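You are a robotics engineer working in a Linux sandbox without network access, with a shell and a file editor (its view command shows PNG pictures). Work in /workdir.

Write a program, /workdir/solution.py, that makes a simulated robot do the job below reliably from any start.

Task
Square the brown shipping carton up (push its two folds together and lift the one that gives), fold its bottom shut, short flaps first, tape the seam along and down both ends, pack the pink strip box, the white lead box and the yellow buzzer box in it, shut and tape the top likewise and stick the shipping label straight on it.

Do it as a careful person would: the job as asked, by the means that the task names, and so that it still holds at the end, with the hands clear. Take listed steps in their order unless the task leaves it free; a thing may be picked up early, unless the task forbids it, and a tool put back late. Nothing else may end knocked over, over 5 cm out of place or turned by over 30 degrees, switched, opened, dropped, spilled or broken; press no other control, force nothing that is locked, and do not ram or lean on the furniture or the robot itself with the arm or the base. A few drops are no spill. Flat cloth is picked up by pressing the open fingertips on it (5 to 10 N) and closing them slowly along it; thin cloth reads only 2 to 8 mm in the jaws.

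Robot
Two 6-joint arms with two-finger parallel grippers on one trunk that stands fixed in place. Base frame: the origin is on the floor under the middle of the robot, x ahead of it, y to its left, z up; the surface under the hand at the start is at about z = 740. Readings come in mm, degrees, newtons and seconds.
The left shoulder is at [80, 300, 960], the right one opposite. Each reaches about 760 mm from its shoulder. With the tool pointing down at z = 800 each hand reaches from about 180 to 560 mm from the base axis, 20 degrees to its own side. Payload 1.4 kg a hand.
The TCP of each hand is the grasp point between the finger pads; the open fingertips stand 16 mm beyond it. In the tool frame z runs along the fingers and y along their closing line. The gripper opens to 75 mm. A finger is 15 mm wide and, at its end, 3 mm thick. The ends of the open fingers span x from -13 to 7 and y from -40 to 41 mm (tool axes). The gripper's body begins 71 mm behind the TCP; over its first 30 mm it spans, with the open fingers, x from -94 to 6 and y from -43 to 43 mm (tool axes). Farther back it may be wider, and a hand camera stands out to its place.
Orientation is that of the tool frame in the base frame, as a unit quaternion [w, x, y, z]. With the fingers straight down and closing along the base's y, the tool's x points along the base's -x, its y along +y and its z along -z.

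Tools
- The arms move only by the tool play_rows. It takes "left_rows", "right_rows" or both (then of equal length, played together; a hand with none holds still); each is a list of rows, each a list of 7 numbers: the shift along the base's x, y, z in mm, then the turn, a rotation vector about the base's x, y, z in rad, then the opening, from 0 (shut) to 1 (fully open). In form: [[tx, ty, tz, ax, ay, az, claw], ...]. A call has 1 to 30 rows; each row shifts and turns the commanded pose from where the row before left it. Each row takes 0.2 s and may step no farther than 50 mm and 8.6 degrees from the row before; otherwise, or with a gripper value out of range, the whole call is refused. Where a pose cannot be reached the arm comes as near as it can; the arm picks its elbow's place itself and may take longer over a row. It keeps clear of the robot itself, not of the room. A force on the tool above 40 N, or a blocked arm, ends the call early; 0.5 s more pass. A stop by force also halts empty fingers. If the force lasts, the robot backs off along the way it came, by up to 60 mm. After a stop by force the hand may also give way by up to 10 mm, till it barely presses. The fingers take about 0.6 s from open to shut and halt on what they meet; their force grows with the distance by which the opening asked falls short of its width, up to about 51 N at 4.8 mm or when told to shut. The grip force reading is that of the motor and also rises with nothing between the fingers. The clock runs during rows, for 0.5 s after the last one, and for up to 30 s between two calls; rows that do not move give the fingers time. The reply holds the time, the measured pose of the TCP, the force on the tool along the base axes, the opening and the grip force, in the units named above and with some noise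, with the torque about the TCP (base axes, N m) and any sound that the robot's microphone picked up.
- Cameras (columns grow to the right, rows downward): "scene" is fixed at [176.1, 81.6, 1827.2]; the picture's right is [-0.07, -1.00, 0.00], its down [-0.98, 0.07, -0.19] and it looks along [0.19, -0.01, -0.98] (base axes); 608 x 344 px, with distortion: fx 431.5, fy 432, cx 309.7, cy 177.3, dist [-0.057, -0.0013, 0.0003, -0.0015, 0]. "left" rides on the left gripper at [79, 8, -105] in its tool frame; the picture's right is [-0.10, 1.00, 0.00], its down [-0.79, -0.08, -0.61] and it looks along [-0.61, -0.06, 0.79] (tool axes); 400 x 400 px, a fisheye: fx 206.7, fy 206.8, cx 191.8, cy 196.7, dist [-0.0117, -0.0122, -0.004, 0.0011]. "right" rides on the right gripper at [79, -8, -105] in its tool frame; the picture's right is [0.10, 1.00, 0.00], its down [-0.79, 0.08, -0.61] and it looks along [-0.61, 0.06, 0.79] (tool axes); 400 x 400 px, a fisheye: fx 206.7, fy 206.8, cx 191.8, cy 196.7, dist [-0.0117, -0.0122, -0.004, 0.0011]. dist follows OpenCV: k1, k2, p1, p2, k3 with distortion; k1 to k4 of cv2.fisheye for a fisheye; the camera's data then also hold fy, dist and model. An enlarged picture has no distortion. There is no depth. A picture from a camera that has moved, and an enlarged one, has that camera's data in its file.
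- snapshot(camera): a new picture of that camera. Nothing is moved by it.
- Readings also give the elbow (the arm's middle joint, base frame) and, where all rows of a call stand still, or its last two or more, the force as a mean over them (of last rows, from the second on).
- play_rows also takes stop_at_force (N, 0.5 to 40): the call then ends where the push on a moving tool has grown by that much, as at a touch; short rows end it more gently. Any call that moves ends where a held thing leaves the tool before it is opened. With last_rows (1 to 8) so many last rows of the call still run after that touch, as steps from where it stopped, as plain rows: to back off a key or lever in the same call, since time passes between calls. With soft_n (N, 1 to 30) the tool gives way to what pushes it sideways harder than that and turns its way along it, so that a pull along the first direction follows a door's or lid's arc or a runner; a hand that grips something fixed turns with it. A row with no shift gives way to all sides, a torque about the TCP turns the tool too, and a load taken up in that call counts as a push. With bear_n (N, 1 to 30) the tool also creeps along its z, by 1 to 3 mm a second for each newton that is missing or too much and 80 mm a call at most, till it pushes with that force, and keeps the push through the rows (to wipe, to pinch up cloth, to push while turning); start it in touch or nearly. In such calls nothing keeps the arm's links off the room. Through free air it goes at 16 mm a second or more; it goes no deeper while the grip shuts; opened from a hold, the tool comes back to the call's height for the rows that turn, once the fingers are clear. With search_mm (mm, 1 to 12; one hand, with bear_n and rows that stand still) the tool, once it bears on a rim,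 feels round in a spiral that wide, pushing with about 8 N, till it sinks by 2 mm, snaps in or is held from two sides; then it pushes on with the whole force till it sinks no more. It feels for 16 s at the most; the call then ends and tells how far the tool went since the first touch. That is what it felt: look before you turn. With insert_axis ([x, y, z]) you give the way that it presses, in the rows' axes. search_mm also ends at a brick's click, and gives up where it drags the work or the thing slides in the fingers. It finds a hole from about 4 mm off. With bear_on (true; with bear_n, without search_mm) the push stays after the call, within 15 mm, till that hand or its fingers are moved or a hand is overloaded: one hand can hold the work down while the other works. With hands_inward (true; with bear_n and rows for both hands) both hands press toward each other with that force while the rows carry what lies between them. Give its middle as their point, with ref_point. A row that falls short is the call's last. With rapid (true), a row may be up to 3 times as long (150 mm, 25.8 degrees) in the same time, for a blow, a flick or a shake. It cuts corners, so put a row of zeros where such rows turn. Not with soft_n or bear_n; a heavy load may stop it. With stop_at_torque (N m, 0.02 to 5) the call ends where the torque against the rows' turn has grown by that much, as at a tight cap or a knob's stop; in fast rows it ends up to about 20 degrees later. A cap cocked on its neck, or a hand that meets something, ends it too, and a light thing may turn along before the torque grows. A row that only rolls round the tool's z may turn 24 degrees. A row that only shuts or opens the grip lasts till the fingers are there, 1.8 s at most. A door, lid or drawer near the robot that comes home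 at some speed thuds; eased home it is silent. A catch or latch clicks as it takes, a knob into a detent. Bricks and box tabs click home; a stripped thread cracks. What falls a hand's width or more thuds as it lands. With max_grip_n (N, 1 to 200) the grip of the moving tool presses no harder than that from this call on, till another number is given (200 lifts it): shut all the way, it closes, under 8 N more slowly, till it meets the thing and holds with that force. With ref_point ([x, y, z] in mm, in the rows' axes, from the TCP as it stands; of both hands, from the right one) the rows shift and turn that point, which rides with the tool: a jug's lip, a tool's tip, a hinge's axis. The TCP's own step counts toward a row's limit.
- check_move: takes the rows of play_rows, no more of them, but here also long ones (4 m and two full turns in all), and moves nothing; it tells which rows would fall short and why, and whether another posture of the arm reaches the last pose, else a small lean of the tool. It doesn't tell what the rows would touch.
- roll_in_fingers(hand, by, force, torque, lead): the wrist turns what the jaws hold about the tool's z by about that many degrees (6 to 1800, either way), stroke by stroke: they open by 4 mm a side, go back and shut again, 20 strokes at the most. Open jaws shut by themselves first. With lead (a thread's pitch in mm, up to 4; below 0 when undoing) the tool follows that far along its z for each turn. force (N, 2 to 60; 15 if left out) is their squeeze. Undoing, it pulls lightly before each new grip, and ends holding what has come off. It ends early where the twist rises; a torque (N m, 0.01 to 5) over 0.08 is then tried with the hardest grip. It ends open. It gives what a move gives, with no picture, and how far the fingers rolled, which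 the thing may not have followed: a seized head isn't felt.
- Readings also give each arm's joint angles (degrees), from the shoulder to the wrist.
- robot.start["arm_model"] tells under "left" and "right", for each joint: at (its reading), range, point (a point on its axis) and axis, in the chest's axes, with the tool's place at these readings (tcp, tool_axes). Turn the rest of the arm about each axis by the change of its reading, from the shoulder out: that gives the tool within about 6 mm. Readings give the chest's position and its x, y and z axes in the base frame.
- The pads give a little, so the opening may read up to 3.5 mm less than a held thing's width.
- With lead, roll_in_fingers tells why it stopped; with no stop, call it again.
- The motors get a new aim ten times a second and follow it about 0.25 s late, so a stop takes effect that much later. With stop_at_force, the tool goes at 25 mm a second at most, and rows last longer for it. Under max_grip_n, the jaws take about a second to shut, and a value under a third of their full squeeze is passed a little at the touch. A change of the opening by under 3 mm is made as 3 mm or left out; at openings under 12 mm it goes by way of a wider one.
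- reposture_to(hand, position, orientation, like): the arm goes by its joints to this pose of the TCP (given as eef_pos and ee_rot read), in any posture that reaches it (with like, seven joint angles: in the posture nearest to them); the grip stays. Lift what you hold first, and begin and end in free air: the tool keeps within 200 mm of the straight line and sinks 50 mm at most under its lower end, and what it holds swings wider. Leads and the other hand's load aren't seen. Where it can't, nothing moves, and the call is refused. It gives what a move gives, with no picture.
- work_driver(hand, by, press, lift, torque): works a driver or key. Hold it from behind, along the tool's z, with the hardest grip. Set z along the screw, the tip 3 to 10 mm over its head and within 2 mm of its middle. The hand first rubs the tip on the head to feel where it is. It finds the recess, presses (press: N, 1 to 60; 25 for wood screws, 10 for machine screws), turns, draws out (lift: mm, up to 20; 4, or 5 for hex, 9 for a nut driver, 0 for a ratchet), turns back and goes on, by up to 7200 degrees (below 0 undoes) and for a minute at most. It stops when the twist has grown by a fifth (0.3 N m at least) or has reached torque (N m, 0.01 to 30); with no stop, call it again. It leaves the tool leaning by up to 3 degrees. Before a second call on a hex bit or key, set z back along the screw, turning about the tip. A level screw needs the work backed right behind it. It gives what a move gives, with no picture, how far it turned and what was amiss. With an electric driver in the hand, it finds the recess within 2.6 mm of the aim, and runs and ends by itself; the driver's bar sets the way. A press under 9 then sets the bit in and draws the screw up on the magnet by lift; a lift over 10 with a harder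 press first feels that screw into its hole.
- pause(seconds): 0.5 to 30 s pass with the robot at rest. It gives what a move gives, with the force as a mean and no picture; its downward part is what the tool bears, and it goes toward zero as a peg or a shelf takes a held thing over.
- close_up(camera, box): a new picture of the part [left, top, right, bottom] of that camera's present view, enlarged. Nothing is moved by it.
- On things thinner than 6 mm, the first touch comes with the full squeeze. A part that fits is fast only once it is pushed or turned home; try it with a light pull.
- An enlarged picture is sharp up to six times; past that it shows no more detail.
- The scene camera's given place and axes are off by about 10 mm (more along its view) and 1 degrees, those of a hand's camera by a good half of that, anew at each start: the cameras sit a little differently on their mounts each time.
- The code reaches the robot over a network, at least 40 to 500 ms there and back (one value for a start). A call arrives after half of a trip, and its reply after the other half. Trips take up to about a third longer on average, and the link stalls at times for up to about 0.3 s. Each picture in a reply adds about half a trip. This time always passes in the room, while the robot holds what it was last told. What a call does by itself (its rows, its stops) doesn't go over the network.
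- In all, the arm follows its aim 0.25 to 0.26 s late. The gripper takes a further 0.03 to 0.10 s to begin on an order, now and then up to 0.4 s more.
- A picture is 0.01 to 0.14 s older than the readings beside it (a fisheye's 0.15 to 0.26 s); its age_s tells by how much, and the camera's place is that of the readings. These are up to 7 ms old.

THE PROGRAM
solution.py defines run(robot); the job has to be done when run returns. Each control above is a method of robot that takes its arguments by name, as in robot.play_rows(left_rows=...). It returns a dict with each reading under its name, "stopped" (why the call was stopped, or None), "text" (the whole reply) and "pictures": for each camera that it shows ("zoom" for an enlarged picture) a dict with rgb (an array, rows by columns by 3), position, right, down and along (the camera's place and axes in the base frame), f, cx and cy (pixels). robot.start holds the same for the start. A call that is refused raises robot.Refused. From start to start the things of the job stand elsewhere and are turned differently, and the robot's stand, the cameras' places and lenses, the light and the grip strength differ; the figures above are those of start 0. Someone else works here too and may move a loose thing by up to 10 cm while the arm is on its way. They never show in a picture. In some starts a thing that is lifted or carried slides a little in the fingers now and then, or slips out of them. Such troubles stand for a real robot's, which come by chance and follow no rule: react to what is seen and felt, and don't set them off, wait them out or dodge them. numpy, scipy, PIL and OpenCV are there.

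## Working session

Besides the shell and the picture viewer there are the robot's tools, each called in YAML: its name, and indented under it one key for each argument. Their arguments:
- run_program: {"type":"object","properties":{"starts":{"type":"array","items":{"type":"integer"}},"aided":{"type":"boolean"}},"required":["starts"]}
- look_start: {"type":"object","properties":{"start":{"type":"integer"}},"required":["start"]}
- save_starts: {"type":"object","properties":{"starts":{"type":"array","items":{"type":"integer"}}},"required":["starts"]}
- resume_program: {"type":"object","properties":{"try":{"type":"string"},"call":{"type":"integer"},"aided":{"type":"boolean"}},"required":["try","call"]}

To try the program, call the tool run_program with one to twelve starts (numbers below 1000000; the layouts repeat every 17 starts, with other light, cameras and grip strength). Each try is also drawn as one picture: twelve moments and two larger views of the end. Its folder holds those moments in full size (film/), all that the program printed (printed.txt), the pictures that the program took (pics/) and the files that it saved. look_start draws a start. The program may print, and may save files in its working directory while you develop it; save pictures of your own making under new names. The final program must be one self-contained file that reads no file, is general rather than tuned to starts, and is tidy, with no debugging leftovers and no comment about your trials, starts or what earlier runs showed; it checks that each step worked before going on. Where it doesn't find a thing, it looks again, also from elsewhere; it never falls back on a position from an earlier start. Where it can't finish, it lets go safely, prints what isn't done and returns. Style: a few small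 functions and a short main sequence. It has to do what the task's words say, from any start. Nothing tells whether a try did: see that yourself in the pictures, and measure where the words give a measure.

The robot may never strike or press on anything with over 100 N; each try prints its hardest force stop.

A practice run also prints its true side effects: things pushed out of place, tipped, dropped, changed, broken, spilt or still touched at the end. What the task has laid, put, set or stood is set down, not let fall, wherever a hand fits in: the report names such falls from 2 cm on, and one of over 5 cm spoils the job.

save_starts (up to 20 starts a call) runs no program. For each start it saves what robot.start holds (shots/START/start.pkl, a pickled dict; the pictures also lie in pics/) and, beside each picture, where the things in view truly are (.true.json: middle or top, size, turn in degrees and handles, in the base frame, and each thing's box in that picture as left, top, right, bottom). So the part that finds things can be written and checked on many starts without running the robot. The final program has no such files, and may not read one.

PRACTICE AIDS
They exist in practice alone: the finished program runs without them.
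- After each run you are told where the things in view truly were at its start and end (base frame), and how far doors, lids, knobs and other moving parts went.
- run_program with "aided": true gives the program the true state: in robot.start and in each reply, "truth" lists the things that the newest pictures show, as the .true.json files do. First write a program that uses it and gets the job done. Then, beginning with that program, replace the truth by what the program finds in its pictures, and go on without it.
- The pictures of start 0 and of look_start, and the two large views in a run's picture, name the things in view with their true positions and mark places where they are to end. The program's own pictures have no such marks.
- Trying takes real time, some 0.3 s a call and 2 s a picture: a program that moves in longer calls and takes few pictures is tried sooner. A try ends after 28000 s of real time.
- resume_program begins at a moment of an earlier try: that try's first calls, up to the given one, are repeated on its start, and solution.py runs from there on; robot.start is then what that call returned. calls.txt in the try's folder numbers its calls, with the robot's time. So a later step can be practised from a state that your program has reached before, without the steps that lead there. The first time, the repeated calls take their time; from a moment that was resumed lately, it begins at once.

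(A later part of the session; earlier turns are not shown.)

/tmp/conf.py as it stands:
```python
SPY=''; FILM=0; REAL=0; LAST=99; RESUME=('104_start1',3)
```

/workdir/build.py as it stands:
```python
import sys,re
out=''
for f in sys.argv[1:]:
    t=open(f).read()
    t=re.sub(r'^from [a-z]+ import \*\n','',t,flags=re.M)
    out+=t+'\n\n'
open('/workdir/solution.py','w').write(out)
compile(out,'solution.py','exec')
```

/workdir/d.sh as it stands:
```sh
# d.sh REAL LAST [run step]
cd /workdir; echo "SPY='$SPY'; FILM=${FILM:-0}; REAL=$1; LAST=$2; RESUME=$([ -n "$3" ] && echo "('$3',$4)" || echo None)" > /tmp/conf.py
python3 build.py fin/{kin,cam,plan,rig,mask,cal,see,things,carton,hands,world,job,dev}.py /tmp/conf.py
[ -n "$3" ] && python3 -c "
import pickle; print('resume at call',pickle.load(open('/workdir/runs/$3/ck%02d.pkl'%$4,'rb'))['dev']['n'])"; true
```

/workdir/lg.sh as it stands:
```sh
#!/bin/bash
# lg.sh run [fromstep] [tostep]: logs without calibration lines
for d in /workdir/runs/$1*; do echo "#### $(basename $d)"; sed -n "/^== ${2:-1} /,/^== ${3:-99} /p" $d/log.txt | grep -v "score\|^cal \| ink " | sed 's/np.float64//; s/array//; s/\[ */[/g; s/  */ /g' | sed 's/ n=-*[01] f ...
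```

```bash
cd /workdir && cat fin/rig.py fin/world.py
```

```text
from kin import *
from cam import *
from plan import *

JOINT_LAG = vec(0.3, 1.0, 0.9, 0.7, 0.9, 0.6)
JOINT_GIVE = vec(0.06, 0.085, 0.06, 0.42, 0.65, 0.5)
JOINT_SPRING = np.radians(vec(80, 80, 80, 10, 10, 10))
MOST_TRIM = vec(3.5, 3.5, 3.5, 14, 14, 8)
TIP = vec(-3, 0, 16)


class Failed(Exception):
    """A step of the job did not work."""


def check(fine, what):
    if not fine:
        raise Failed(what)


def weight_torques(hand, q):
    """Rough torque (N m) of the arm's own weight about each joint."""
    T, points, directions = chain(hand, q)
    masses = vec(1.3, 0.9, 0.45, 0.35, 0.55, 0.1)
    places = np.vstack([(points[1:4] + points[2:5]) / 2, apply(T, [(-44, 0, -150), (-44, 0, -90), (70, 0, -110)])])
    first = [0, 0, 1, 2, 3, 4]
    moments = np.array([masses[k:] @ (places[k:] - points[j]) for j, k in enumerate(first)])
    return 0.00981 * (moments[:, 0] * directions[:, 1] - moments[:, 1] * directions[:, 0])


class Arm:
    """One arm: its calibration, its aim, the push it keeps up and what was last commanded."""

    def __init__(self, hand, reply):
        self.hand = hand
        self.offset, self.mount = np.zeros(6), np.eye(4)
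        self.claw = min(1.0, reply[hand + '_grip_width'] / 75)
        self.point, self.weight, self.weight_at, self.held = TIP, 0.0, np.zeros(3), ()
        self.read(reply)
        self.rest_here(reply)

    def rest_here(self, reply):
        """At the start and after a stop, the commanded pose is the measured one."""
        self.sent = read_pose(reply, self.hand)
        self.push, self.lead, self.trim = np.zeros(3), np.zeros(6), np.zeros(6)
        self.aim = self.at()

    def read(self, reply):
        self.q = read_joints(reply, self.hand)
        self.width, self.force = reply[self.hand + '_grip_width'], np.array(reply[self.hand + '_wrist_force'])

    def error(self, q):
        return self.offset + JOINT_GIVE * weight_torques(self.hand, q)

    def strain(self):
        """Degrees by which the joints trail their command beyond friction."""
        trail = joints_for(self.hand, self.sent)[0] - self.q
        return trail - np.clip(trail, -JOINT_LAG, JOINT_LAG)

    def at(self):
        """Where the tool truly is."""
        return chain(self.hand, self.q + self.error(self.q) - JOINT_GIVE * JOINT_SPRING * self.strain())[0]

    def motor_joints(self, T):
        q = joints_for(self.hand, T)[0]
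        return q - self.error(q)

    def margin(self, T):
        q, free = joints_for(self.hand, T)
        q = q - self.offset
        return min((q - JOINT_LOW).min(), (JOINT_HIGH - q).min()) + min(0.0, free + 2)

    def effort(self, q, push):
        """Extra joint angles that make the tool push with this force and bear its load."""
        T, points, directions = chain(self.hand, q)
        moments = np.cross(apply(T, self.point) - points, push) + np.cross(apply(T, self.weight_at) - points, self.weight * Z)
        return (moments * directions).sum(1) / 1000 * (1 / JOINT_SPRING + JOINT_GIVE)

    def command(self, T, push):
        """The pose to command, led a little so that joint friction does not leave the tool behind."""
        q = self.motor_joints(T)
        self.lead = np.clip(self.lead + np.clip(4 * (q - self.motor_joints(self.aim)), -1.2, 1.2), -JOINT_LAG, JOINT_LAG)
        self.aim, self.push = T, push
        return self.pose_for(q + self.lead + self.trim + self.effort(q, push))

    def pose_for(self, q):
        return chain(self.hand, np.clip(q, JOINT_LOW + 0.7, JOINT_HIGH - 0.7))[0]

    def row(self, T):
        step = np.r_[T[:3, 3] - self.sent[:3, 3], rotvec(T[:3, :3] @ self.sent[:3, :3].T), self.claw]
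        self.sent = T
        return step.tolist()


class Rig:
    def __init__(self, robot):
        self.robot, self.reply = robot, robot.start
        self.arms = {hand: Arm(hand, robot.start) for hand in SIDE}
        self.blocks, self.things, self.moved, self.scene_shift = {}, {}, False, np.eye(4)
        self.scene = self.edge = self.wall = self.carton = self.gun_home = self.gun_grip = None

    def send(self, commands, **options):
        """Play commanded poses, one a row; steps that are too long for a row are split."""
        fine = {h: [self.arms[h].sent] for h in commands}
        for goals in zip(*commands.values()):
            starts = [poses[-1] for poses in fine.values()]
            parts = int(max(max(gap(a, b) / vec(48, 8.3)) for a, b in zip(starts, goals))) + 1
            for poses, a, b in zip(fine.values(), starts, goals):
                poses += [blend(a, b, (k + 1) / parts) for k in range(parts)]
        for i in range(1, len(poses), 30):
            rows = {h + '_rows': [self.arms[h].row(T) for T in fine[h][i:i + 30]] for h in fine}
            self.reply = self.robot.play_rows(**rows, **options)
            stop, self.moved = self.reply['stopped'] or '', True
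            for arm in self.arms.values():
                arm.read(self.reply)
            if 'left the tool' in stop:
                log('LOOSE', stop)  #D
                done = min(i + int(re.search(r'row (\d+)', stop)[1]), len(poses) - 1)
                rest = {h: fine[h][done:] if h in fine else [arm.sent] * (len(poses) - done) for h, arm in self.arms.items()}
                for h, arm in self.arms.items():
                    arm.sent = read_pose(self.reply, h)
                return self.send(rest, **options)
            if stop or 'out of reach' in self.reply['text']:
                log('STOP', stop or [l for l in self.reply['text'].split('\n') if 'reach' in l])  #D
                for h in SIDE if stop else fine:
                    self.arms[h].rest_here(self.reply)
                return False
        return True

    def move(self, paths, claw=None, push=None, speed=100.0, spin=25.0, rest=0, **options):
        """Both hands pass their poses together, at mm and degrees a second at most, and build up a push."""
        size = max(len(p) if isinstance(p, list) else 1 for p in paths.values())

        def spread(first, values):
            values = [first] + (values if isinstance(values, list) else [values])
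            return values + values[-1:] * (size + 1 - len(values))
        pushes = {h: spread(self.arms[h].push, (push or {}).get(h, self.arms[h].push)) for h in paths}
        paths = {h: spread(self.arms[h].aim, p) for h, p in paths.items()}
        seconds = [max(max(*(gap(paths[h][k], paths[h][k + 1]) / vec(speed, spin)),
                           np.linalg.norm(pushes[h][k + 1] - pushes[h][k]) / 20, 1e-4) for h in paths) for k in range(size)]
        clock = np.r_[0, np.cumsum(seconds)]
        marks = np.interp(np.linspace(0, clock[-1], int(np.ceil(clock[-1] / 0.2)) + 1)[1:], clock, np.arange(size + 1))
        marks = [(min(int(m), size - 1), m - min(int(m), size - 1)) for m in list(marks) + [size] * rest]
        commands = {}
        for h, p in paths.items():
            arm, f = self.arms[h], pushes[h]
            arm.claw = (claw or {}).get(h, arm.claw)
            poses = [blend(p[k], p[k + 1], s) for k, s in marks]
            worst = min(poses, key=arm.margin)
            log('UNREACHABLE', h, worst[:3, 3], joints_for(h, worst)) if arm.margin(worst) < 0 else 0  #D
            check(arm.margin(worst) > min(0, arm.margin(arm.aim)) - 9, 'the %s hand cannot reach its place' % h)
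            commands[h] = [arm.command(T, f[k] + s * (f[k + 1] - f[k])) for T, (k, s) in zip(poses, marks)]
        return self.send(commands, **options)

    def swing(self, goals, claw=None):
        """A move through free air, straight in the joints."""
        ends = {h: (joints_for(h, self.arms[h].aim)[0], joints_for(h, T)[0]) for h, T in goals.items()}
        paths = {h: [chain(h, a + (b - a) * s)[0] for s in np.linspace(0, 1, 9)[1:]] for h, (a, b) in ends.items()}
        return self.move(paths, claw, speed=170, spin=32)

    def room(self, hand, skip=()):
        """A function that tells how far spheres of this arm keep from everything known."""
        other = self.arms['left' if hand == 'right' else 'right']
        others = balls(other.hand, joints_for(other.hand, other.aim)[0], other.width, other.held)
        blocks = FIXED + [b for name, b in self.blocks.items() if name not in skip]
        return lambda spheres: clearance(spheres, blocks, others)

    def travel(self, hand, goal, claw=None, speed=170, spin=35):
        """A planned move through free air."""
        arm = self.arms[hand]
        width = max(arm.width, 75 * (claw or 0))
        way, free = plan_path(joints_for(hand, arm.aim)[0], joints_for(hand, goal)[0], lambda q: balls(hand, q, width, arm.held), self.room(hand))
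        log('TIGHT', hand, free, goal[:3, 3]) if free < 0 else 0  #D
        return self.move({hand: [chain(hand, q)[0] for q in way]}, None if claw is None else {hand: claw}, speed=speed, spin=spin)

    def settle(self, *hands, within=2.0, tries=3):
        """Small corrections in free air until the tools are at their aims."""
        for _ in range(tries):
            commands = {}
            for h in hands:
                arm = self.arms[h]
                if np.linalg.norm(apply(arm.at(), arm.point) - apply(arm.aim, arm.point)) > within:
                    goal = arm.motor_joints(arm.aim)
                    held = arm.trim + arm.effort(goal, arm.push)
                    miss, pull = goal - arm.q, joints_for(h, arm.sent)[0] - held - arm.q
                    way = np.sign(miss)
                    lead = way * np.clip(way * pull, 0.7 * JOINT_LAG, 3 * JOINT_LAG)
                    arm.lead = np.where(np.abs(miss) > 0.15, lead, pull - miss)
                    commands[h] = [arm.pose_for(goal + arm.lead + held)]
            if not commands:
                break
            self.send(commands)

    def firm(self, paths, push=None, bearing=None, limit=1.0, **options):
        """Like move, but after each pose the command is led by what the tools lag, except along a bearing direction."""
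        for goals in zip(*paths.values()):
            if not self.move(dict(zip(paths, goals)), push=push, **options):
                return False
            for h in paths:
                arm, free = self.arms[h], (bearing or {}).get(h, np.zeros(3))
                off = apply(arm.at(), arm.point) - apply(arm.aim, arm.point)
                miss = arm.motor_joints(shifted(arm.aim, free * (free @ off))) - arm.q
                arm.trim = np.clip(arm.trim + 0.8 * (miss - np.clip(miss, -0.3, 0.3)), -limit * MOST_TRIM, limit * MOST_TRIM)
        return True

    def relax(self, *hands):
        for h in hands:
            self.arms[h].trim = np.zeros(6)

    def grip(self, claw, **options):
        for h, opening in claw.items():
            self.arms[h].claw = opening
        return self.send({h: [self.arms[h].sent] for h in claw}, **options)

    def look(self, camera, box=None):
        """A picture, taken at rest, with the camera's corrected pose."""
        if self.moved and camera in self.arms:
            self.reply, self.moved = self.robot.pause(seconds=0.5), False
            for arm in self.arms.values():
                arm.read(self.reply)
        if box is None:
            reply = self.robot.snapshot(camera=camera)
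        else:
            reply = self.robot.close_up(camera=camera, box=[int(b) for b in box])
        view = View(reply['pictures'][camera if box is None else 'zoom'])
        view.camera, view.given = camera, view.T
        view.arms = {h: copy.copy(arm) for h, arm in self.arms.items()}
        view.truth, view.time = reply.get('truth'), self.reply['time']  #D
        self.correct(view)
        return view

    def correct(self, view):
        if view.camera in view.arms:
            arm = view.arms[view.camera]
            view.T = arm.at() @ inv(chain(arm.hand, arm.q)[0]) @ view.given @ arm.mount
        else:
            view.T = self.scene_shift @ view.given
from hands import *
from cal import *
from carton import *

PARK = (12, -18, 105, 65, 0, 0)
LOOKS = [(15, 12, 163, -62, -64, -85), (-61, 25, 145, -74, 38, -85), (-25, 58, 31, 69, -22, -107), (-64, 22, 72, 76, 36, -89),
         (-36, 17, 99, 49, -1, -27), (-14, 16, 100, 39, 0, 0), (-61, 54, 58, 75, 41, -16), (-28, 43, 38, 76, 8, 88),
         (-58, 26, 69, 77, 10, 103), (-64, -2, 160, -52, 44, 72), (5, 15, 158, -73, -58, 92), (21, -15, 135, 29, -60, 107),
         (9, -1, 120, 46, 1, 17)]
UNKNOWN_ROOM = {'things': (pose((0, 0, TABLE)), (2000, 2000, 78)), 'wall': (pose((0, 990, 1000)), (2000, 500, 1000)),
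                'leaflet': (pose((510, 0, TABLE), turn(Y, 30)) @ pose((200, 0, 150)), (200, 420, 170))}
BULK = {'flat': ((0, 0, 0), FLAT), 'gun': ((0, 0, 0), vec(307, 125, 58)), 'label': ((13, 0, -38), vec(142, 118, 78)),
        **{name: ((0, 0, 0), size) for name, size in BOXES.items()}}
NONE = np.zeros(3)


def go_to_posture(rig, hand, q=PARK):
    side = SIDE[hand]
    rig.travel(hand, chain(hand, vec(*q) * (side, 1, 1, 1, side, side))[0], 1, speed=220, spin=40)


def close_up(rig, point, radius):
    """The scene camera's enlarged picture of a place, in a list that is empty if it does not see the place."""
    middle, size = rig.scene.project(point), vec(*rig.scene.rgb.shape[1::-1])
    half = size / size[1] * radius * scale_at(rig.scene, point)
    low, high = (middle - half).clip(0, size), (middle + half).clip(0, size)
    return [rig.look('scene', np.r_[low, high])] if (high - low > half).all() else []


def glance(rig, point, radius=190):
    """Pictures of a place from all the cameras that face it."""
    views = close_up(rig, point, radius)
    for hand, arm in rig.arms.items():
        sight = apply(inv(arm.at()), point) - (79, 0, -105)
        if unit(sight) @ (-0.61, 0, 0.79) > 0.5 and np.linalg.norm(sight) < 560:
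            views.append(rig.look(hand))
    return views


def look_round(rig, hands, postures=LOOKS):
    views = []
    for hand in hands:
        for q in postures:
            go_to_posture(rig, hand, q)
            views.append(rig.look(hand))
        go_to_posture(rig, hand)
    return views


def remember(rig, name, T):
    shift, size = BULK[name]
    rig.things[name], rig.blocks[name] = T, (T @ pose(shift), size / 2)
    return T


def free_hands(rig):
    return [hand for hand, arm in rig.arms.items() if not arm.held and not arm.push.any() and (arm.claw > 0 or arm.width < 1)]


def look_down(rig, hand, point):
    """Bring a hand's camera over a place."""
    def over(way):
        return natural(hand, point + way[0] * Z - way[1] * unit((point - arm_base(hand)) * (1, 1, 0)), way[2])
    ways = itertools.product((150, 200, 250), (-40, 0, 50, 100), (0, 15, 30, 45))
    way, value = choose(ways, lambda w: 0.02 * w[0] + 0.03 * abs(w[1] + 40) + 0.05 * w[2], lambda w: ease(rig, hand, [over(w)], solid(rig), 75))
    if value > 0:
        rig.travel(hand, over(way), 1)


def searches(rig, near, radius):
    """Pictures for finding a thing, ever more thoroughly, each with the pose round which to search."""
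    if near is not None:
        yield glance(rig, near[:3, 3], radius), near
        for hand in sorted(free_hands(rig), key=lambda hand: -SIDE[hand] * near[1, 3])[:1]:
            look_down(rig, hand, near[:3, 3])
            yield glance(rig, near[:3, 3], radius + 110), near
    views = look_round(rig, free_hands(rig), LOOKS[2:9]) + [rig.look('scene')]
    yield views, near
    yield views, None


def locate(rig, name):
    """Look at a thing again; if it is not where it was, look for it from elsewhere."""
    for views, near in searches(rig, rig.things.get(name), 200 if name in ('flat', 'gun') else 130):
        T = FINDERS[name](views, near, rig.edge)
        noted(rig, name, views, T)  #D
        if T is not None:
            return remember(rig, name, T)
    raise Failed('cannot find the ' + name)


def survey(rig):
    """Look round with all cameras, calibrate the robot by what they see, and find the room and the things."""
    rig.blocks = dict(UNKNOWN_ROOM)
    for hand in SIDE:
        go_to_posture(rig, hand)
    rig.scene = rig.look('scene')
    views = [rig.scene]
    for place in ((740, 100, 880), (740, -100, 880), (390, 30, 745), (560, -380, 800), (450, 300, 770)):
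        views += close_up(rig, vec(*place), 150)
    views += look_round(rig, SIDE)
    marks = calibrate(rig, [view for view in views if view.camera == 'scene' or np.abs(view.arms[view.camera].strain()).max() < 1.5])
    for arm in rig.arms.values():
        arm.aim = arm.at()
    rig.edge, rig.wall = find_table(views)
    rig.blocks = {'wall': (pose((0, rig.wall + 500, 1000)), (2000, 500, 1000)), 'leaflet': find_leaflet(marks)}
    found = {name: find(views, None, rig.edge) for name, find in FINDERS.items()}
    align(rig, views, found)  #D
    for name in sorted(found, key=lambda name: found[name] is None):
        locate(rig, name) if found[name] is None else remember(rig, name, found[name])


def note_carton(rig, carton):
    rig.carton, rig.blocks['carton'] = carton, carton.block()
    return carton.S


def see_carton(rig, *loose, expected=None, **angles):
    """Measure where the carton is, and those of its angles that may have changed."""
    guess = (rig.carton if expected is None else Carton(expected, **rig.carton.angles)).changed(**angles)
    views = glance(rig, guess.block()[0][:3, 3])
    return note_carton(rig, fit_carton(rig, views, guess, loose))


def solid(rig, *skip):
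    return FIXED + [block for name, block in rig.blocks.items() if name not in skip]


def ease(rig, hand, poses, blocks, width=30, held=()):
    """The least of the degrees that the joints keep from their ends and of the millimetres that the hand keeps from blocks."""
    least = np.inf
    for T in poses:
        least = min(least, rig.arms[hand].margin(T))
        if least > -5:
            spheres = balls(hand, joints_for(hand, T)[0], width, held)
            least = min(least, clearance(spheres, blocks[1:]) + 6, clearance(spheres[4:], blocks[:1]) + 6)
    return least


def choose(options, cost, worth, enough=10):
    """The option whose worth, counted up to what is enough, most exceeds its cost; and that worth."""
    best = (-np.inf, None, None)
    for option in sorted(options, key=cost):
        if enough - cost(option) <= best[0]:
            break
        value = min(enough, worth(option))
        best = max(best, (value - cost(option), option, value), key=lambda b: b[0])
    return best[1:]


def site(rig, usual, poses, swivels=(0,), sweep=NONE):
    """The place near the usual one at which a carton stands free and the hands best take their poses; and a test for places that will do."""
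    blocks = solid(rig, 'carton', 'flat', *BOXES)

    def worth(S):
        rim = np.vstack([a + (np.roll(a, 1, 0) - a) * s for a in Carton(S, **usual.angles).corners() for s in (0, 0.5)])
        room = clearance(np.c_[np.vstack([rim, rim + sweep]), np.zeros(2 * len(rim))], blocks[1:])
        return min(room - 4, rim[:, 0].mean() - rig.edge - 70, *(ease(rig, hand, own, blocks) for hand, own in poses(S).items()))
    changes = itertools.product(range(-80, 41, 10), range(-60, 41, 20), swivels)
    change, value = choose(changes, lambda c: 0.05 * np.linalg.norm(vec(*c) * (1, 1, 2)), lambda c: worth(slid(usual.S, c)))
    log('site', change, 'worth %.0f' % value)  #D
    goal = slid(usual.S, change)
    return goal, lambda S: (gap(S, goal) < vec(9, 3)).all() or (gap(S, goal) < vec(32, 9)).all() and worth(S) > value - 6


def reach(rig, poses, claw, *loose):
    """Bring the hands to their poses near the carton; they follow if it turns out to have moved."""
    for _ in range(4):
        S = rig.carton.S
        for hand, T in poses(S).items():
            rig.travel(hand, T, claw[hand] if isinstance(claw, dict) else claw)
        rig.settle(*poses(S))
        if (gap(S, see_carton(rig, *loose)) < vec(14, 7)).all():
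            return rig.carton.S
    raise Failed('the carton does not stay in place')


def reach_thing(rig, hand, name, hover, claw):
    """Bring a hand to its pose near a thing; it follows if the thing turns out to have moved."""
    for _ in range(4):
        T = rig.things[name]
        rig.travel(hand, hover(T), claw)
        rig.settle(hand)
        seen = locate(rig, name)
        if name in BOXES and seen[:3, 0] @ T[:3, 0] < 0:
            seen = remember(rig, name, slid(seen, (0, 0, 180)))
        if (gap(T, seen) < vec(14, 10)).all():
            return seen
    raise Failed('the %s does not stay in place' % name)


def lift(rig, *hands, by=45 * Z):
    rig.relax(*hands)
    rig.move({hand: shifted(rig.arms[hand].aim, by) for hand in hands}, push=dict.fromkeys(hands, NONE))


def arrived(rig, hand):
    """Whether a hand that went down got to its aim, rather than onto something."""
    arm = rig.arms[hand]
    off = arm.at()[:3, 3] - arm.aim[:3, 3]
    return off[2] < 6 and np.hypot(*off[:2]) < 8
```

```bash
cd /workdir && cat fin/dev.py src/stand.py; cat lk.py; ls runs | tail -8
```

```text
import pickle, os, time, traceback, sys
np.set_printoptions(precision=1,suppress=True,linewidth=200)
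_logf=open('log.txt','w'); DEV={'n':0,'G':np.eye(4),'look':0,'step':''}
def log(*a): print(*a,file=_logf,flush=True)
def status(rig,tag='',hands=SIDE):
    for h in hands:
        a=rig.arms[h]; T=a.at()
        log('  ',tag,'t%.0f'%rig.reply['time'],h[0],'at',T[:3,3],'err',T[:3,3]-a.aim[:3,3],'%.1fdeg'%gap(T,a.aim)[1],'F',a.force,'w',a.width)
class Counted:
    def __init__(s,robot): s.__dict__.update(_r=robot,start=robot.start,Refused=robot.Refused)
    def __getattr__(s,k):
        f=getattr(s._r,k)
        def g(**a):
            if k=='play_rows' and FILM and not a.pop('whole',0):
                n=len(a.get('left_rows') or a['right_rows'])
                for i in range(0,n,FILM):
                    r=g(whole=1,**{q:x[i:i+FILM] if q.endswith('rows') else x for q,x in a.items()}); spy(RIG[0],r)
                    if r['stopped']: break
                return r
            DEV['n']+=1; r=f(**a)
            for l in r['text'].split('\n'):
                if 'hear' in l and 'rip' not in l: log('     HEARD',l[:100])
            return r
        return g
RIG=[]
def spy(rig,r=None,tag=''):
    rig.moved=False
    for a in rig.arms.values(): a.read(r or rig.reply)
    V=close_up(rig,vec(380,0,840),260)+[rig.look(h) for h in SIDE if h[0] in SPY]; T=truths(V); c=rig.carton and true_carton(T,rig.carton,DEV['G']); keep('spy',V)
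    P=[apply(inv(under(c) if abs(c.S[2,1])>0.7 else c.S),apply(a.at(),a.point)).round() if c else a.at()[:3,3].round() for a in rig.arms.values()]
    log('     spy',tag,DEV['look'],c and show(c),'L',P[0],rig.arms['left'].force.round(),'R',P[1],rig.arms['right'].force.round())
def truths(views): return {t['name'].replace('brown shipping carton','c').strip():t for v in views for t in v.truth or []}
def true_things(T):
    o={k.split()[0]:pose(t['centre'],turn(Z,t['yaw'])) for k,t in T.items() if 'box' in k}
    if 'c inside' in T: t=T['c inside']; R=turn(Z,t['yaw']); o['flat']=pose(vec(*t['top'][:2],745)+44.5*R[:,1]+77*R[:,0],R)
    if 'red tape gun' in T: t=T['red tape gun']; o['gun']=pose(t['centre'],turn(Z,t['yaw']))
    if 'shipping label' in T: t=T['shipping label']; o['label']=pose(t['centre'],turn(Z,t['yaw']+90))
    return o
def yaw_of(T): return np.degrees(np.arctan2(T[1,0],T[0,0]))
def miss(k,F,T):
    p=180 if k in BOXES else 360
    return '%s %s'%(k,None) if F is None else '%s %s %.0f'%(k,F[:2,3].round(),yaw_of(F))+('' if T is None else ' err %s %.1f'%(F[:2,3]-(DEV['G']@T)[:2,3],(yaw_of(F)-yaw_of(DEV['G']@T)+p/2)%p-p/2))
def keep(name,views,**extra):
    os.makedirs('looks',exist_ok=True); DEV['look']+=1
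    V=[{**{k:x for k,x in v.__dict__.items() if k not in('colours','free')},'arms':{h:a.__dict__ for h,a in v.arms.items()}} for v in views]
    pickle.dump(dict(extra,views=V,G=DEV['G'],step=DEV['step'],n=DEV['n']),open('looks/%03d_%s.pkl'%(DEV['look'],name),'wb'))
def align(rig,views,F):
    T=true_things(truths(views)); ks=[k for k in F if F[k] is not None and k in T and gap(F[k],T[k])[0]<60]
    if len(ks)>2:
        A=np.array([F[k][:3,3] for k in ks]); B=np.array([T[k][:3,3] for k in ks]); a,b=A.mean(0),B.mean(0)
        R=turn(Z,np.degrees(np.arctan2(np.cross(B-b,A-a)[:,2].sum(),((A-a)*(B-b))[:,:2].sum()))); DEV['G']=pose((a-R@b)*(1,1,0),R)
    log('edge %.0f wall %.0f'%(rig.edge,rig.wall),'|'.join(miss(k,F[k],T.get(k)) for k in F))
def noted(rig,name,views,F):
    log('   #%d'%(DEV['look']+1),'t%.0f'%rig.reply['time'],miss(name,F,true_things(truths(views)).get(name)),[v.camera[0] for v in views]); keep(name,views,found=F,near=rig.things.get(name),thing=name)
def cparts(th):
    c,s=np.cos(np.radians(th)),np.sin(np.radians(th)); P={}
    for n,p,h in (('front',(-75*c,-75*s-2),50.5),('back',(75*c,75*s+2),50.5),('left',(-110-2*s,2*c),46.5),('right',(110+2*s,-2*c),46.5)):
        P['c %s wall'%n if n!='front' else 'c']=('centre',vec(p[0],0,p[1]))
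        P['c %s bottom flap'%n]=('pivot',vec(p[0],-h,p[1])); P['c %s top flap'%n]=('pivot',vec(p[0],h,p[1]))
    return P
def true_carton(T,guess,G):
    top=guess.angles['other']>45; last=DEV.setdefault('angles',{})
    last.update({k:t['now'] for k,t in T.items() if 'now' in t})
    th=next((T[k]['now'] if k!='c back wall' else 180-T[k]['now'] for k in ('c left wall','c right wall','c back wall') if k in T),last.get('th',2)); last['th']=th
    P=cparts(th); ks=[k for k in P if k in T]
    if len(ks)<3: return None
    A=[P[k][1] for k in ks]; B=[vec(*T[k][P[k][0]]) for k in ks]; a,b=np.mean(A,0),np.mean(B,0)
    A=[p-a for p in A]; B=[p-b for p in B]
    for k in ks:
        if 'flap' in k and k.split()[1] in('front','back'):
            A.append(X*60*(1 if k in('c back bottom flap','c front top flap') else -1)); B.append(60*vec(*T[k]['axis']))
    R=Rotation.align_vectors(np.array(B),np.array(A))[0].as_matrix(); K=G@pose(b-R@a,R)
    sx=1 if K[:3,0]@guess.S[:3,0]>0 else -1; z=Y*(1 if top else -1); y=np.cross(z,X*sx)
    S=K@pose(z*50.5,np.column_stack([X*sx,y,z])); e='top' if top else 'bottom'
    names=dict(far='back' if y[2]>0 else 'front',near='front' if y[2]>0 else 'back',right='right' if sx>0 else 'left',left='left' if sx>0 else 'right')
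    c=Carton(S,walls=180-th if top else th,other=guess.angles['other'],**{k:last.get('c %s %s flap'%(n,e),0) for k,n in names.items()})
    c.legs=[last.get('c %s %s flap'%(n,'bottom' if top else 'top'),0) for n in names.values()]; return c
def show(c): return '%s yaw %.1f tip %.0f '%(c.S[:3,3],yaw_of(c.S)+90,np.degrees(np.arccos(min(1,max(abs(c.S[2,2]),abs(c.S[2,1]))))))+' '.join('%s=%.0f'%(k[0],a) for k,a in c.angles.items() if k!='other')
def fit_carton(rig,views,guess,loose):
    T=truths(views); true=true_carton(T,guess,DEV['G']); tag='   #%d t%.0f %s'%(DEV['look']+1,rig.reply['time'],''.join(v.camera[0] for v in views))
    keep('carton',views,guess=(guess.S,guess.angles),loose=loose,true=true and (true.S,true.angles,true.legs),blocks=dict(rig.blocks))
    if REAL:
        c=track(views,guess,loose)
        log(tag,show(c),'| off' if true else '',*([c.S[:2,3]-true.S[:2,3],'%.1f'%(yaw_of(c.S)-yaw_of(true.S)),' '.join('%s%+.0f'%(k[0],a-true.angles[k]) for k,a in c.angles.items() if abs(a-true.angles[k])>4),'tip %s'%show(true).split('tip ')[1].split()[0]] if true else [])); return c
    if true is None: log(tag,'NO TRUTH'); return guess
    log(tag,show(true),'legs',np.round(true.legs),'| guess off',guess.S[:2,3]-true.S[:2,3],'%.0f'%(yaw_of(guess.S)-yaw_of(true.S)))
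    c=guess.changed(**{k:true.angles[k] for k in loose}); return c.changed(*(true.S@pose(-50*Z)-c.S@pose(-50*Z))[:2,3],yaw_of(true.S)-yaw_of(c.S))
def peek(rig,*cams):
    r=[rig.look(c) for c in cams]; return r,truths(r)
def gunlog(rig,S,tag):
    R=rig.arms['right']; s=''
    if tag in('ready','first half','down'):
        V,T=peek(rig,'right','scene'); keep('gun_held',V,grip=rig.gun_grip,S=S); g=T.get('red tape gun')
        if g: s='grip off %s'%apply(inv(R.at()@inv(rig.gun_grip)),apply(DEV['G'],g['centre']))
    log('    ',tag,'roller',apply(inv(S),apply(R.at(),R.point)),'F',S[:3,:3].T@R.force,'w',R.width,s)
def boxlog(rig):
    V,T=peek(rig,'left'); keep('packed',V,S=rig.carton.S)
    log('     boxes',*['%s %s %.0f tilt %s'%(k[:5],apply(inv(rig.carton.S)@DEV['G'],t['centre']).round(),t['yaw'],t.get('tilt')) for k,t in T.items() if 'box' in k])
def labellog(rig,tag):
    V,T=peek(rig,'right','scene'); keep('label_'+tag,V,S=rig.carton.S); t=T.get('shipping label'); R=rig.arms['right']
    log('     label',tag,t and (apply(inv(rig.carton.S)@DEV['G'],t['centre']).round(),'yaw',t['yaw']+yaw_of(DEV['G'])-yaw_of(rig.carton.S),'tilt',t.get('tilt')),'w',R.width)
def pack_state(rig):
    d={k:v for k,v in rig.__dict__.items() if k not in('robot','arms','scene','carton','reply')}
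    return dict(rig=d,arms={h:a.__dict__ for h,a in rig.arms.items()},scene=rig.scene and {k:v for k,v in rig.scene.__dict__.items() if k not in('arms','colours','free')},carton=rig.carton and (rig.carton.S,rig.carton.angles),dev=dict(DEV))
def run(robot):
    rig=Rig(Counted(robot)); first=0; RIG.append(rig)
    if RESUME:
        s=pickle.load(open('/workdir/runs/%s/ck%02d.pkl'%RESUME,'rb')); first=RESUME[1]; rig.__dict__.update(s['rig']); DEV.update(s['dev'])
        for h in SIDE: rig.arms[h].__dict__.update(s['arms'][h])
        rig.scene=View.__new__(View); rig.scene.__dict__.update(s['scene']); rig.carton=s['carton'] and Carton(s['carton'][0],**s['carton'][1])
    try:
        for k,step in enumerate(STEPS):
            if first<=k<=LAST:
                DEV['step']='%02d_%s'%(k,step.__name__); log('== %d %s call %d t%.0f'%(k,step.__name__,DEV['n'],rig.reply['time'])); pickle.dump(pack_state(rig),open('ck%02d.pkl'%k,'wb')); step(rig)
        log('DONE t%.0f'%rig.reply['time']); pickle.dump(pack_state(rig),open('ck%02d.pkl'%(min(LAST,len(STEPS))+1),'wb')); log('call',DEV['n'])
    except Failed as e: log('FAILED',e,'call',DEV['n'])
    except Exception: log('CRASH',traceback.format_exc()[-900:])
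def stand0(rig,K,th,S,g=28,b=38,up=-50):
    L,R=rig.arms['left'],rig.arms['right']; u,v=K[:3,0],K[:3,1]
    B=K@pose(cparts(th)['c back wall'][1]); edge=apply(B,(up,-127.5,0)); far=apply(K,cparts(th)['c'][1]+(0,127.5,-2))
    gg,bb=np.radians([g,b]); f=v*np.cos(gg)-Z*np.sin(gg); n=v*np.sin(gg)+Z*np.cos(gg)
    Rt=axes(f*np.cos(bb)+u*np.sin(bb),x=-u)
    P=lambda tilt,off,deep=22:pose(apply(about(far,u,-tilt),edge)+f*deep+n*off,Rt)
    rig.move({'left':shifted(L.aim,-35*u+15*Z)},push={'left':0*Z}); rig.move({'left':shifted(L.aim,-10*u+60*Z)})
    rig.travel('left',shifted(P(0,8,-30),-25*u),60/75); rig.settle('left')
    rig.move({'left':[shifted(P(0,10,0),-12*u),P(0,22)]},speed=50); rig.settle('left'); status(rig,'under',['left']); ctruth(rig,'under')
    rig.move({'left':P(1,11)},claw={'left':26/75},speed=60); ctruth(rig,'26')
    goals={'left':[P(8,6),P(16,2),P(24,0)],'right':[shifted(R.aim,30*u+40*Z),shifted(R.aim,70*u+50*Z)]}
    if not rig.move(goals,claw={'left':0},push={'right':0*Z},speed=160): rig.move({h:p[-1] for h,p in goals.items()},claw={'left':0})
    ctruth(rig,'0'); status(rig,'shut'); shot(rig,'shut',at=(380,0,880),size=200)
    rig.move({'right':shifted(R.aim,90*u-40*v-20*Z),'left':shifted(L.aim,25*Z)}); ctruth(rig,'free')
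    A=L.aim; Bq=S@pose((up,77,77-22+8),axes((np.sin(bb),0,-np.cos(bb)),x=-X))
    rig.move({'left':[shifted(blend(A,Bq,s),Z*48*np.sin(np.pi*s)) for s in np.linspace(0,1,7)[1:]]}); rig.settle('left'); ctruth(rig,'hang'); status(rig,'hang',['left'])
def hold_back(rig,S,lift=0):
    t=lambda p:end_tool(S,1,p,40)
    rig.travel('right',t((105,77,100+lift)),50/75); rig.settle('right'); rig.move({'right':t((52,77,42+lift))},speed=60); rig.settle('right'); rig.grip({'right':0}); status(rig,'back',['right'])
# lk.py run n1 n2 ... [cams] : montage of kept looks
import sys,glob,pickle,cv2,numpy as np
d=glob.glob('/workdir/runs/%s*'%sys.argv[1])[0]; cams=[a for a in sys.argv[2:] if a.isalpha()]; cams=cams[0] if cams else 'slr'; H=int(__import__('os').environ.get('H',300))
rows=[]
for a in sys.argv[2:]:
    if a.isalpha(): continue
    s=pickle.load(open(glob.glob(d+'/looks/%03d_*'%int(a))[0],'rb'))
    ims=[cv2.resize(v['rgb'],None,fx=H/v['rgb'].shape[0],fy=H/v['rgb'].shape[0],interpolation=cv2.INTER_AREA if H<v['rgb'].shape[0] else cv2.INTER_CUBIC) for v in s['views'] if v['camera'][0] in cams]
    if ims: im=np.ascontiguousarray(np.hstack(ims)); cv2.putText(im,a,(4,18),0,0.6,(255,255,0),2); rows.append(im)
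W=1300; lines=[[]]
for r in rows:
    if sum(x.shape[1] for x in lines[-1])+r.shape[1]>W and lines[-1]: lines.append([])
    lines[-1].append(r)
lines=[np.hstack(l) for l in lines]; W=max(l.shape[1] for l in lines)
cv2.imwrite('/workdir/pics/m.png',np.vstack([np.pad(l,((0,0),(0,W-l.shape[1]),(0,0))) for l in lines])[...,::-1])
103_start0
103_start1
103_start4
103_start7
104_start0
104_start1
104_start7
105_start1
```

```bash
cd /workdir && W=190 ./lg.sh 105 3; FILM=4 SPY=lr bash d.sh 0 4 105_start1 4
```

```text
#### 105_start1
== 3 square_up call 152 t187
 #7 t194 slr [351.3 -37.2 746.2] yaw 5.2 tip 0 w=2 | guess off [-5.5 2.1] -2
 touch t200 l at [355.6 176.4 752.1] err [0.9 1.2 -3. ] 1.3deg F [-0.3 0.7 5.6] w 0.0
 touch t200 r at [384.2 -218. 756.7] err [-3.5 2. 1. ] 0.8deg F [1.3 -4.4 1.3] w 11.8
 span 1 -3
 span 7 -2
 span 12 1
 span 18 6
 span 25 12
 span 45 31
 span 70 69
 span 86 101
 squared t212 l at [355.3 175.4 752.2] err [0.7 0.2 -2.8] 1.1deg F [-0.8 1.4 5. ] w 0.0
 squared t212 r at [370. -74.1 904.8] err [-5. 5.3 -2.5] 1.9deg F [-0.4 -2.8 -0.5] w 11.8
 left off t215 l at [351.8 220. 753.2] err [1.2 -0. -1.9] 0.6deg F [-2.7 -1.8 1.4] w 0.0
 left off t215 r at [372.6 -79.8 898.5] err [-2.4 -0.4 -5.8] 1.5deg F [1.3 -0.6 5.5] w 12.3
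 #8 t217 slr [345.5 50.9 818.6] yaw 2.5 tip 0 w=87 | guess off [-0.6 -17.4] 3
== 4 stand_bottom_up call 181 t217
site (0, 0, 0) worth 10
 #9 t230 slr [345.5 50.7 818.5] yaw 2.5 tip 0 w=87 | guess off [0.2 -2.2] -0
 lip t236 l at [370.3 68.7 969. ] err [-2.4 0.7 -6.7] 1.3deg F [-3.9 0.8 -2.2] w 2.5
 #10 t246 slr [439.3 28.4 918.1] yaw 0.8 tip 7 w=18 n=0 f=-6 l=0 r=0 legs [0. 4. 0. 0.] | guess off [-27.5 -11. ] -1
 handover t258 l at [467.8 -19.1 980.8] err [5.8 0.9 7.8] 1.6deg F [4. -2.9 2.2] w 2.5
 handover t258 r at [468.6 -111.2 964.6] err [-4.5 2.3 -4.8] 1.5deg F [4.2 1.3 0.7] w 8.7
FAILED the carton was not handed over call 212
resume at call 181
```

resume_program:
  try: "105_start1"
  call: 181
  aided: true

```text
start 1: the program ran to its end; ended at 284 s after 176 calls; force stops 0; side effects: ship carton back bottom is still touched; ship carton right bottom is still touched; picture: runs/106_start1/film.png
truly, at the start (base frame, mm): pink strip box middle [407.0, 228.0, 758.0], turned -69.0 degrees; brown shipping carton inside top [370.0, 24.0, 818.0], turned -85.0 degrees; white lead box middle [398.0, 392.0, 759.0], turned -108.0 degrees; yellow buzzer box middle [522.0, 283.0, 757.0], turned -89.0 degrees; shipping label middle [536.0, -283.0, 815.0], turned -85.0 degrees; brown shipping carton back bottom flap middle [338.0, -129.0, 751.0], turned to 0.0 degrees (shut 90.0, open 0.0); brown shipping carton left bottom flap middle [327.0, 56.0, 748.0], turned to 0.0 degrees (shut 90.0, open 0.0); brown shipping carton left wall middle [412.0, 63.0, 748.0], turned to 2.0 degrees (shut 90.0, open 0.0); brown shipping carton front bottom flap middle [326.0, 21.0, 742.0], turned to 0.0 degrees (shut 90.0, open 0.0); brown shipping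 carton back wall middle [426.0, -122.0, 751.0], turned to 178.0 degrees (shut 90.0, open 0.0); brown shipping carton left top flap middle [496.0, 69.0, 748.0], turned to 0.0 degrees (shut 90.0, open 0.0); brown shipping carton front top flap middle [503.0, 35.0, 742.0], turned to 0.0 degrees (shut 90.0, open 0.0); brown shipping carton back top flap middle [515.0, -115.0, 751.0], turned to 0.0 degrees (shut 90.0, open 0.0); label feeder middle [562.0, -281.0, 777.0], turned -85.0 degrees
truly, at the end (base frame, mm): brown shipping carton middle [451.0, 111.0, 868.0], turned -88.0 degrees; pink strip box middle [351.0, 491.0, 758.0], turned 0.0 degrees; brown shipping carton inside top [524.0, 113.0, 919.0], turned -88.0 degrees; white lead box middle [398.0, 392.0, 759.0], turned -108.0 degrees; yellow buzzer box middle [512.0, 403.0, 757.0], turned 1.0 degrees; shipping label middle [536.0, -283.0, 815.0], turned -85.0 degrees; brown shipping carton back bottom flap middle [464.0, -39.0, 957.0], turned to -4.1 degrees (shut 90.0, open 0.0); brown shipping carton right bottom flap middle [458.0, -75.0, 952.0], turned to 4.4 degrees (shut 90.0, open 0.0); brown shipping carton right wall middle [462.0, -74.0, 867.0], turned to 3.1 degrees (shut 90.0, open 0.0); brown shipping carton back wall middle [469.0, -39.0, 868.0], turned to 176.9 degrees (shut 90.0, open 0.0); brown shipping carton front bottom flap middle [444.0, 110.0, 956.0], turned to 0.1 degrees (shut 90.0, open 0.0); brown shipping carton left bottom flap middle [450.0, 145.0, 953.0], turned to 0.0 degrees (shut 90.0, open 0.0); brown shipping carton right top flap middle [470.0, -73.0, 782.0], turned to 0.0 degrees (shut 90.0, open 0.0); brown shipping carton left wall middle [458.0, 146.0, 869.0],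 turned to 3.1 degrees (shut 90.0, open 0.0); brown shipping carton back top flap middle [477.0, -38.0, 780.0], turned to 0.0 degrees (shut 90.0, open 0.0); brown shipping carton front top flap middle [460.0, 111.0, 779.0], turned to 1.0 degrees (shut 90.0, open 0.0)
truly, parts that move: brown shipping carton back bottom flap turns from 90 (shut) to 0 (open) degrees: 0 at the start, -5.8 to 0 on the way, -4.1 at the end; brown shipping carton left bottom flap turns from 90 (shut) to 0 (open) degrees: 0 at the start, 0 to 0 on the way, 0 at the end; brown shipping carton left wall turns from 90 (shut) to 0 (open) degrees: 2 at the start, 2 to 88.4 on the way, 3.1 at the end; brown shipping carton front bottom flap turns from 90 (shut) to 0 (open) degrees: 0 at the start, 0 to 0.1 on the way, 0.1 at the end; brown shipping carton back wall turns from 90 (shut) to 0 (open) degrees: 178 at the start, 91.6 to 178 on the way, 176.9 at the end; brown shipping carton left top flap turns from 90 (shut) to 0 (open) degrees: 0 at the start, 0 to 0 on the way, 0 at the end; brown shipping carton front top flap turns from 90 (shut) to 0 (open) degrees: 0 at the start, 0 to 7.1 on the way, 1 at the end; brown shipping carton back top flap turns from 90 (shut) to 0 (open) degrees: 0 at the start, 0 to 0 on the way, 0 at the end
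```

```bash
cd /workdir && W=200 ./lg.sh 106 4
```

```text
#### 106_start1
== 4 stand_bottom_up call 181 t218
site (0, 0, 0) worth 10
 spy 9 [345.5 50.9 818.6] yaw 2.5 tip 0 w=87 L [-186. -52. 55.] [4. 1. -1.] R [125. -24. 147.] [1. -1. 6.]
 spy 10 [345.5 50.9 818.6] yaw 2.5 tip 0 w=87 L [-206. -35. 57.] [4. 2. -0.] R [125. -24. 147.] [0. -1. 6.]
 spy 11 [345.5 50.9 818.6] yaw 2.5 tip 0 w=87 L [-215. -1. 84.] [2. 0. -1.] R [125. -24. 147.] [0. -1. 6.]
 spy 12 [345.5 50.8 818.6] yaw 2.5 tip 0 w=87 L [-151. 77. 196.] [1. 1. -2.] R [126. -24. 147.] [1. -0. 5.]
 spy 13 [345.5 50.8 818.5] yaw 2.5 tip 0 w=87 L [-88. 91. 337.] [0. 1. -1.] R [126. -24. 147.] [1. -2. 6.]
 spy 14 [345.5 50.8 818.5] yaw 2.5 tip 0 w=87 L [-55. 51. 483.] [0. 1. -0.] R [126. -24. 147.] [1. -1. 6.]
 spy 15 [345.5 50.8 818.5] yaw 2.5 tip 0 w=87 L [-64. -27. 617.] [1. 2. -2.] R [126. -24. 147.] [1. -1. 6.]
 spy 16 [345.5 50.8 818.5] yaw 2.5 tip 0 w=87 L [-23. -20. 542.] [1. -0. 0.] R [126. -24. 147.] [1. -0. 4.]
 spy 17 [345.6 50.9 818.5] yaw 2.4 tip 0 w=87 L [11. -36. 440.] [1. 1. 0.] R [126. -24. 147.] [1. -2. 5.]
 spy 18 [345.6 50.9 818.5] yaw 2.4 tip 0 w=87 L [23. -80. 295.] [1. 2. 1.] R [126. -24. 147.] [0. -1. 5.]
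 spy 19 [345.6 50.9 818.5] yaw 2.4 tip 0 w=87 L [-22. -141. 163.] [1. 0. 3.] R [126. -24. 147.] [-0. -1. 6.]
 spy 20 [345.6 50.9 818.5] yaw 2.4 tip 0 w=87 L [-18. -139. 173.] [0. 1. -2.] R [126. -24. 147.] [0. -1. 5.]
 spy 21 [345.6 50.9 818.5] yaw 2.4 tip 0 w=87 L [-18. -139. 171.] [-2. 3. -2.] R [126. -24. 147.] [-0. -2. 5.]
 #22 t241 slr [345.6 50.9 818.5] yaw 2.4 tip 0 w=87 | guess off [0.1 -2.3] 0
 spy 23 [345.6 50.9 818.5] yaw 2.4 tip 0 w=87 L [-9. -107. 157.] [-2. 2. 2.] R [126. -24. 147.] [-0. -1. 6.]
 spy 24 [345.6 50.8 818.5] yaw 2.4 tip 0 w=87 L [-0. -88. 157.] [-3. 0. 2.] R [126. -24. 147.] [0. -1. 5.]
 spy 25 [345.6 50.8 818.5] yaw 2.4 tip 0 w=87 L [3. -88. 159.] [-0. -0. 3.] R [126. -24. 147.] [0. -1. 6.]
 spy 26 [345.6 50.8 818.5] yaw 2.4 tip 0 w=87 L [1. -88. 162.] [3. -1. -0.] R [126. -24. 147.] [2. -2. 6.]
 spy 27 [350.9 83.7 818.4] yaw -6.8 tip 5 w=55 n=0 f=-2 l=0 r=0 L [75. -99. 131.] [2. 0. 2.] R [198. -12. 130.] [0. 1. 2.]
 spy 28 [385. 83.7 874.1] yaw -6.5 tip 24 w=49 n=0 f=-5 l=0 r=0 L [84. -101. 125.] [-1. -1. -3.] R [274. -48. 121.] [-0. 1. -2.]
 spy 29 [402.3 85.1 884.1] yaw -6.1 tip 24 w=50 n=0 f=-5 l=0 r=0 L [83. -100. 130.] [-2. 1. -0.] R [277. -63. 102.] [-1. 1. -2.]
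 lip t250 l at [371.6 70.4 974.7] err [-1.2 2.6 -1. ] 0.9deg F [-2.2 1.2 -0.5] w 2.5
 spy 30 [401.1 86.4 896.7] yaw -6.3 tip 25 w=50 n=0 f=-5 l=0 r=0 L [83. -100. 125.] [1. -0. -4.] R [336. -64. 72.] [5. -0. -1.]
 spy 31 [401.6 85.9 905.8] yaw -6.2 tip 25 w=50 n=0 f=-5 l=0 r=0 L [84. -100. 126.] [0. -1. -5.] R [369. -68. 46.] [4. -0. 0.]
 spy 32 [398.2 56.1 929. ] yaw -4.6 tip 44 w=50 n=0 f=-5 l=0 r=0 L [74. -116. 136.] [-3. 2. -3.] R [335. -46. 11.] [4. -1. 0.]
 spy 33 [410.4 27.6 941.3] yaw -3.3 tip 33 w=46 n=0 f=-6 l=0 r=0 L [34. 67. 61.] [-4. 1. -1.] R [255. -76. -24.] [4. -1. 1.]
 spy 34 [447.5 12.6 944.2] yaw -3.0 tip 16 w=29 L [53. 45. 54.] [-4. 1. 4.] R [241. -104. -39.] [3. -1. 1.]
 spy 35 [452.6 3.5 938.4] yaw -2.9 tip 13 w=27 n=0 f=-2 l=0 r=0 L [55. 45. 50.] [-4. 0. 4.] R [235. -105. -26.] [3. 0. -0.]
 spy 36 [438.4 22.6 917.9] yaw -1.2 tip 7 w=20 n=0 f=-5 l=0 r=0 L [72. 47. 69.] [-1. -2. 6.] R [255. -89. 11.] [4. -0. 0.]
 spy 37 [440.7 22.2 917.7] yaw -1.1 tip 5 w=19 n=0 f=-4 l=0 r=0 L [62. 34. 51.] [4. -3. 8.] R [255. -92. 10.] [3. -0. 0.]
 spy 38 [438.9 24.8 918.1] yaw 0.2 tip 6 w=19 n=0 f=-4 l=0 r=0 L [62. 34. 51.] [6. -4. 4.] R [255. -97. 11.] [3. -1. -0.]
 spy 39 [438.9 25.5 918.1] yaw 0.4 tip 6 w=19 n=0 f=-4 l=0 r=0 L [62. 34. 51.] [7. -5. 6.] R [256. -97. 11.] [4. -1. 0.]
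 #40 t266 slr [439. 25.5 918.2] yaw 0.4 tip 6 w=19 n=0 f=-4 l=0 r=0 legs [0. 5. 0. 0.] | guess off [-27.2 -8. ] -0
 spy 41 [438.9 25.5 918.2] yaw 0.5 tip 6 w=19 n=0 f=-4 l=0 r=0 L [62. 35. 50.] [6. -3. 6.] R [278. -39. 31.] [-4. 1. -2.]
 spy 42 [438.9 25.5 918.2] yaw 0.5 tip 6 w=19 n=0 f=-4 l=0 r=0 L [62. 35. 51.] [6. -3. 6.] R [301. 32. 64.] [-4. 2. -2.]
 spy 43 [439.4 25.5 918.2] yaw 0.7 tip 6 w=19 n=0 f=-4 l=0 r=0 L [62. 33. 51.] [5. -4. 5.] R [229. 49. 83.] [-6. 1. -3.]
 spy 44 [439.4 25.5 918.2] yaw 0.7 tip 6 w=19 n=0 f=-4 l=0 r=0 L [62. 34. 51.] [5. -4. 3.] R [182. 42. 91.] [-6. 1. -3.]
 spy 45 [439.4 25.5 918.2] yaw 0.7 tip 6 w=19 n=0 f=-4 l=0 r=0 L [62. 34. 51.] [6. -3. 5.] R [183. 41. 91.] [0. 1. 2.]
 spy 46 [439.3 25.4 918.2] yaw 0.7 tip 6 w=19 n=0 f=-4 l=0 r=0 L [62. 34. 51.] [5. -4. 5.] R [184. 40. 89.] [-0. 1. 1.]
 spy 47 [439.3 25.4 918.2] yaw 0.7 tip 6 w=19 n=0 f=-4 l=0 r=0 L [62. 34. 51.] [5. -4. 6.] R [155. 34. 57.] [7. 0. 3.]
 spy 48 [439.5 25.4 918.2] yaw 0.7 tip 6 w=19 n=0 f=-4 l=0 r=1 L [62. 34. 50.] [6. -3. 5.] R [130. 32. 36.] [5. -1. 2.]
 spy 49 [439.8 25.5 918.2] yaw 0.8 tip 6 w=19 n=0 f=-4 l=0 r=2 L [62. 34. 51.] [6. -3. 5.] R [130. 33. 36.] [4. -1. 2.]
 spy 50 [440.1 25.4 918.2] yaw 0.8 tip 6 w=19 n=0 f=-4 l=0 r=2 L [62. 34. 51.] [6. -3. 5.] R [129. 33. 35.] [2. -0. 1.]
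 spy 51 [440.1 25.4 918.2] yaw 0.8 tip 6 w=19 n=0 f=-4 l=0 r=2 L [62. 34. 51.] [5. -3. 5.] R [129. 32. 36.] [3. -0. -0.]
 spy 52 [455.9 32.6 918.3] yaw 1.7 tip 5 w=3 n=0 f=-4 l=0 r=4 L [67. 13. 51.] [4. -1. 3.] R [135. 9. 37.] [5. 1. -1.]
 handover t283 l at [466.4 -22.3 980.7] err [4.4 -2.3 7.7] 2.0deg F [3.8 -1.2 3. ] w 2.5
 handover t283 r at [466. -115.4 964.6] err [-5.5 1. -4.8] 1.6deg F [4.9 0.7 -0.6] w 8.7
FAILED the carton was not handed over call 357
```

```bash
cd /workdir && H=240 python3 lk.py 106 27 29 32 33 34 36 39 51 52 sr
```

```text
(no output)
```

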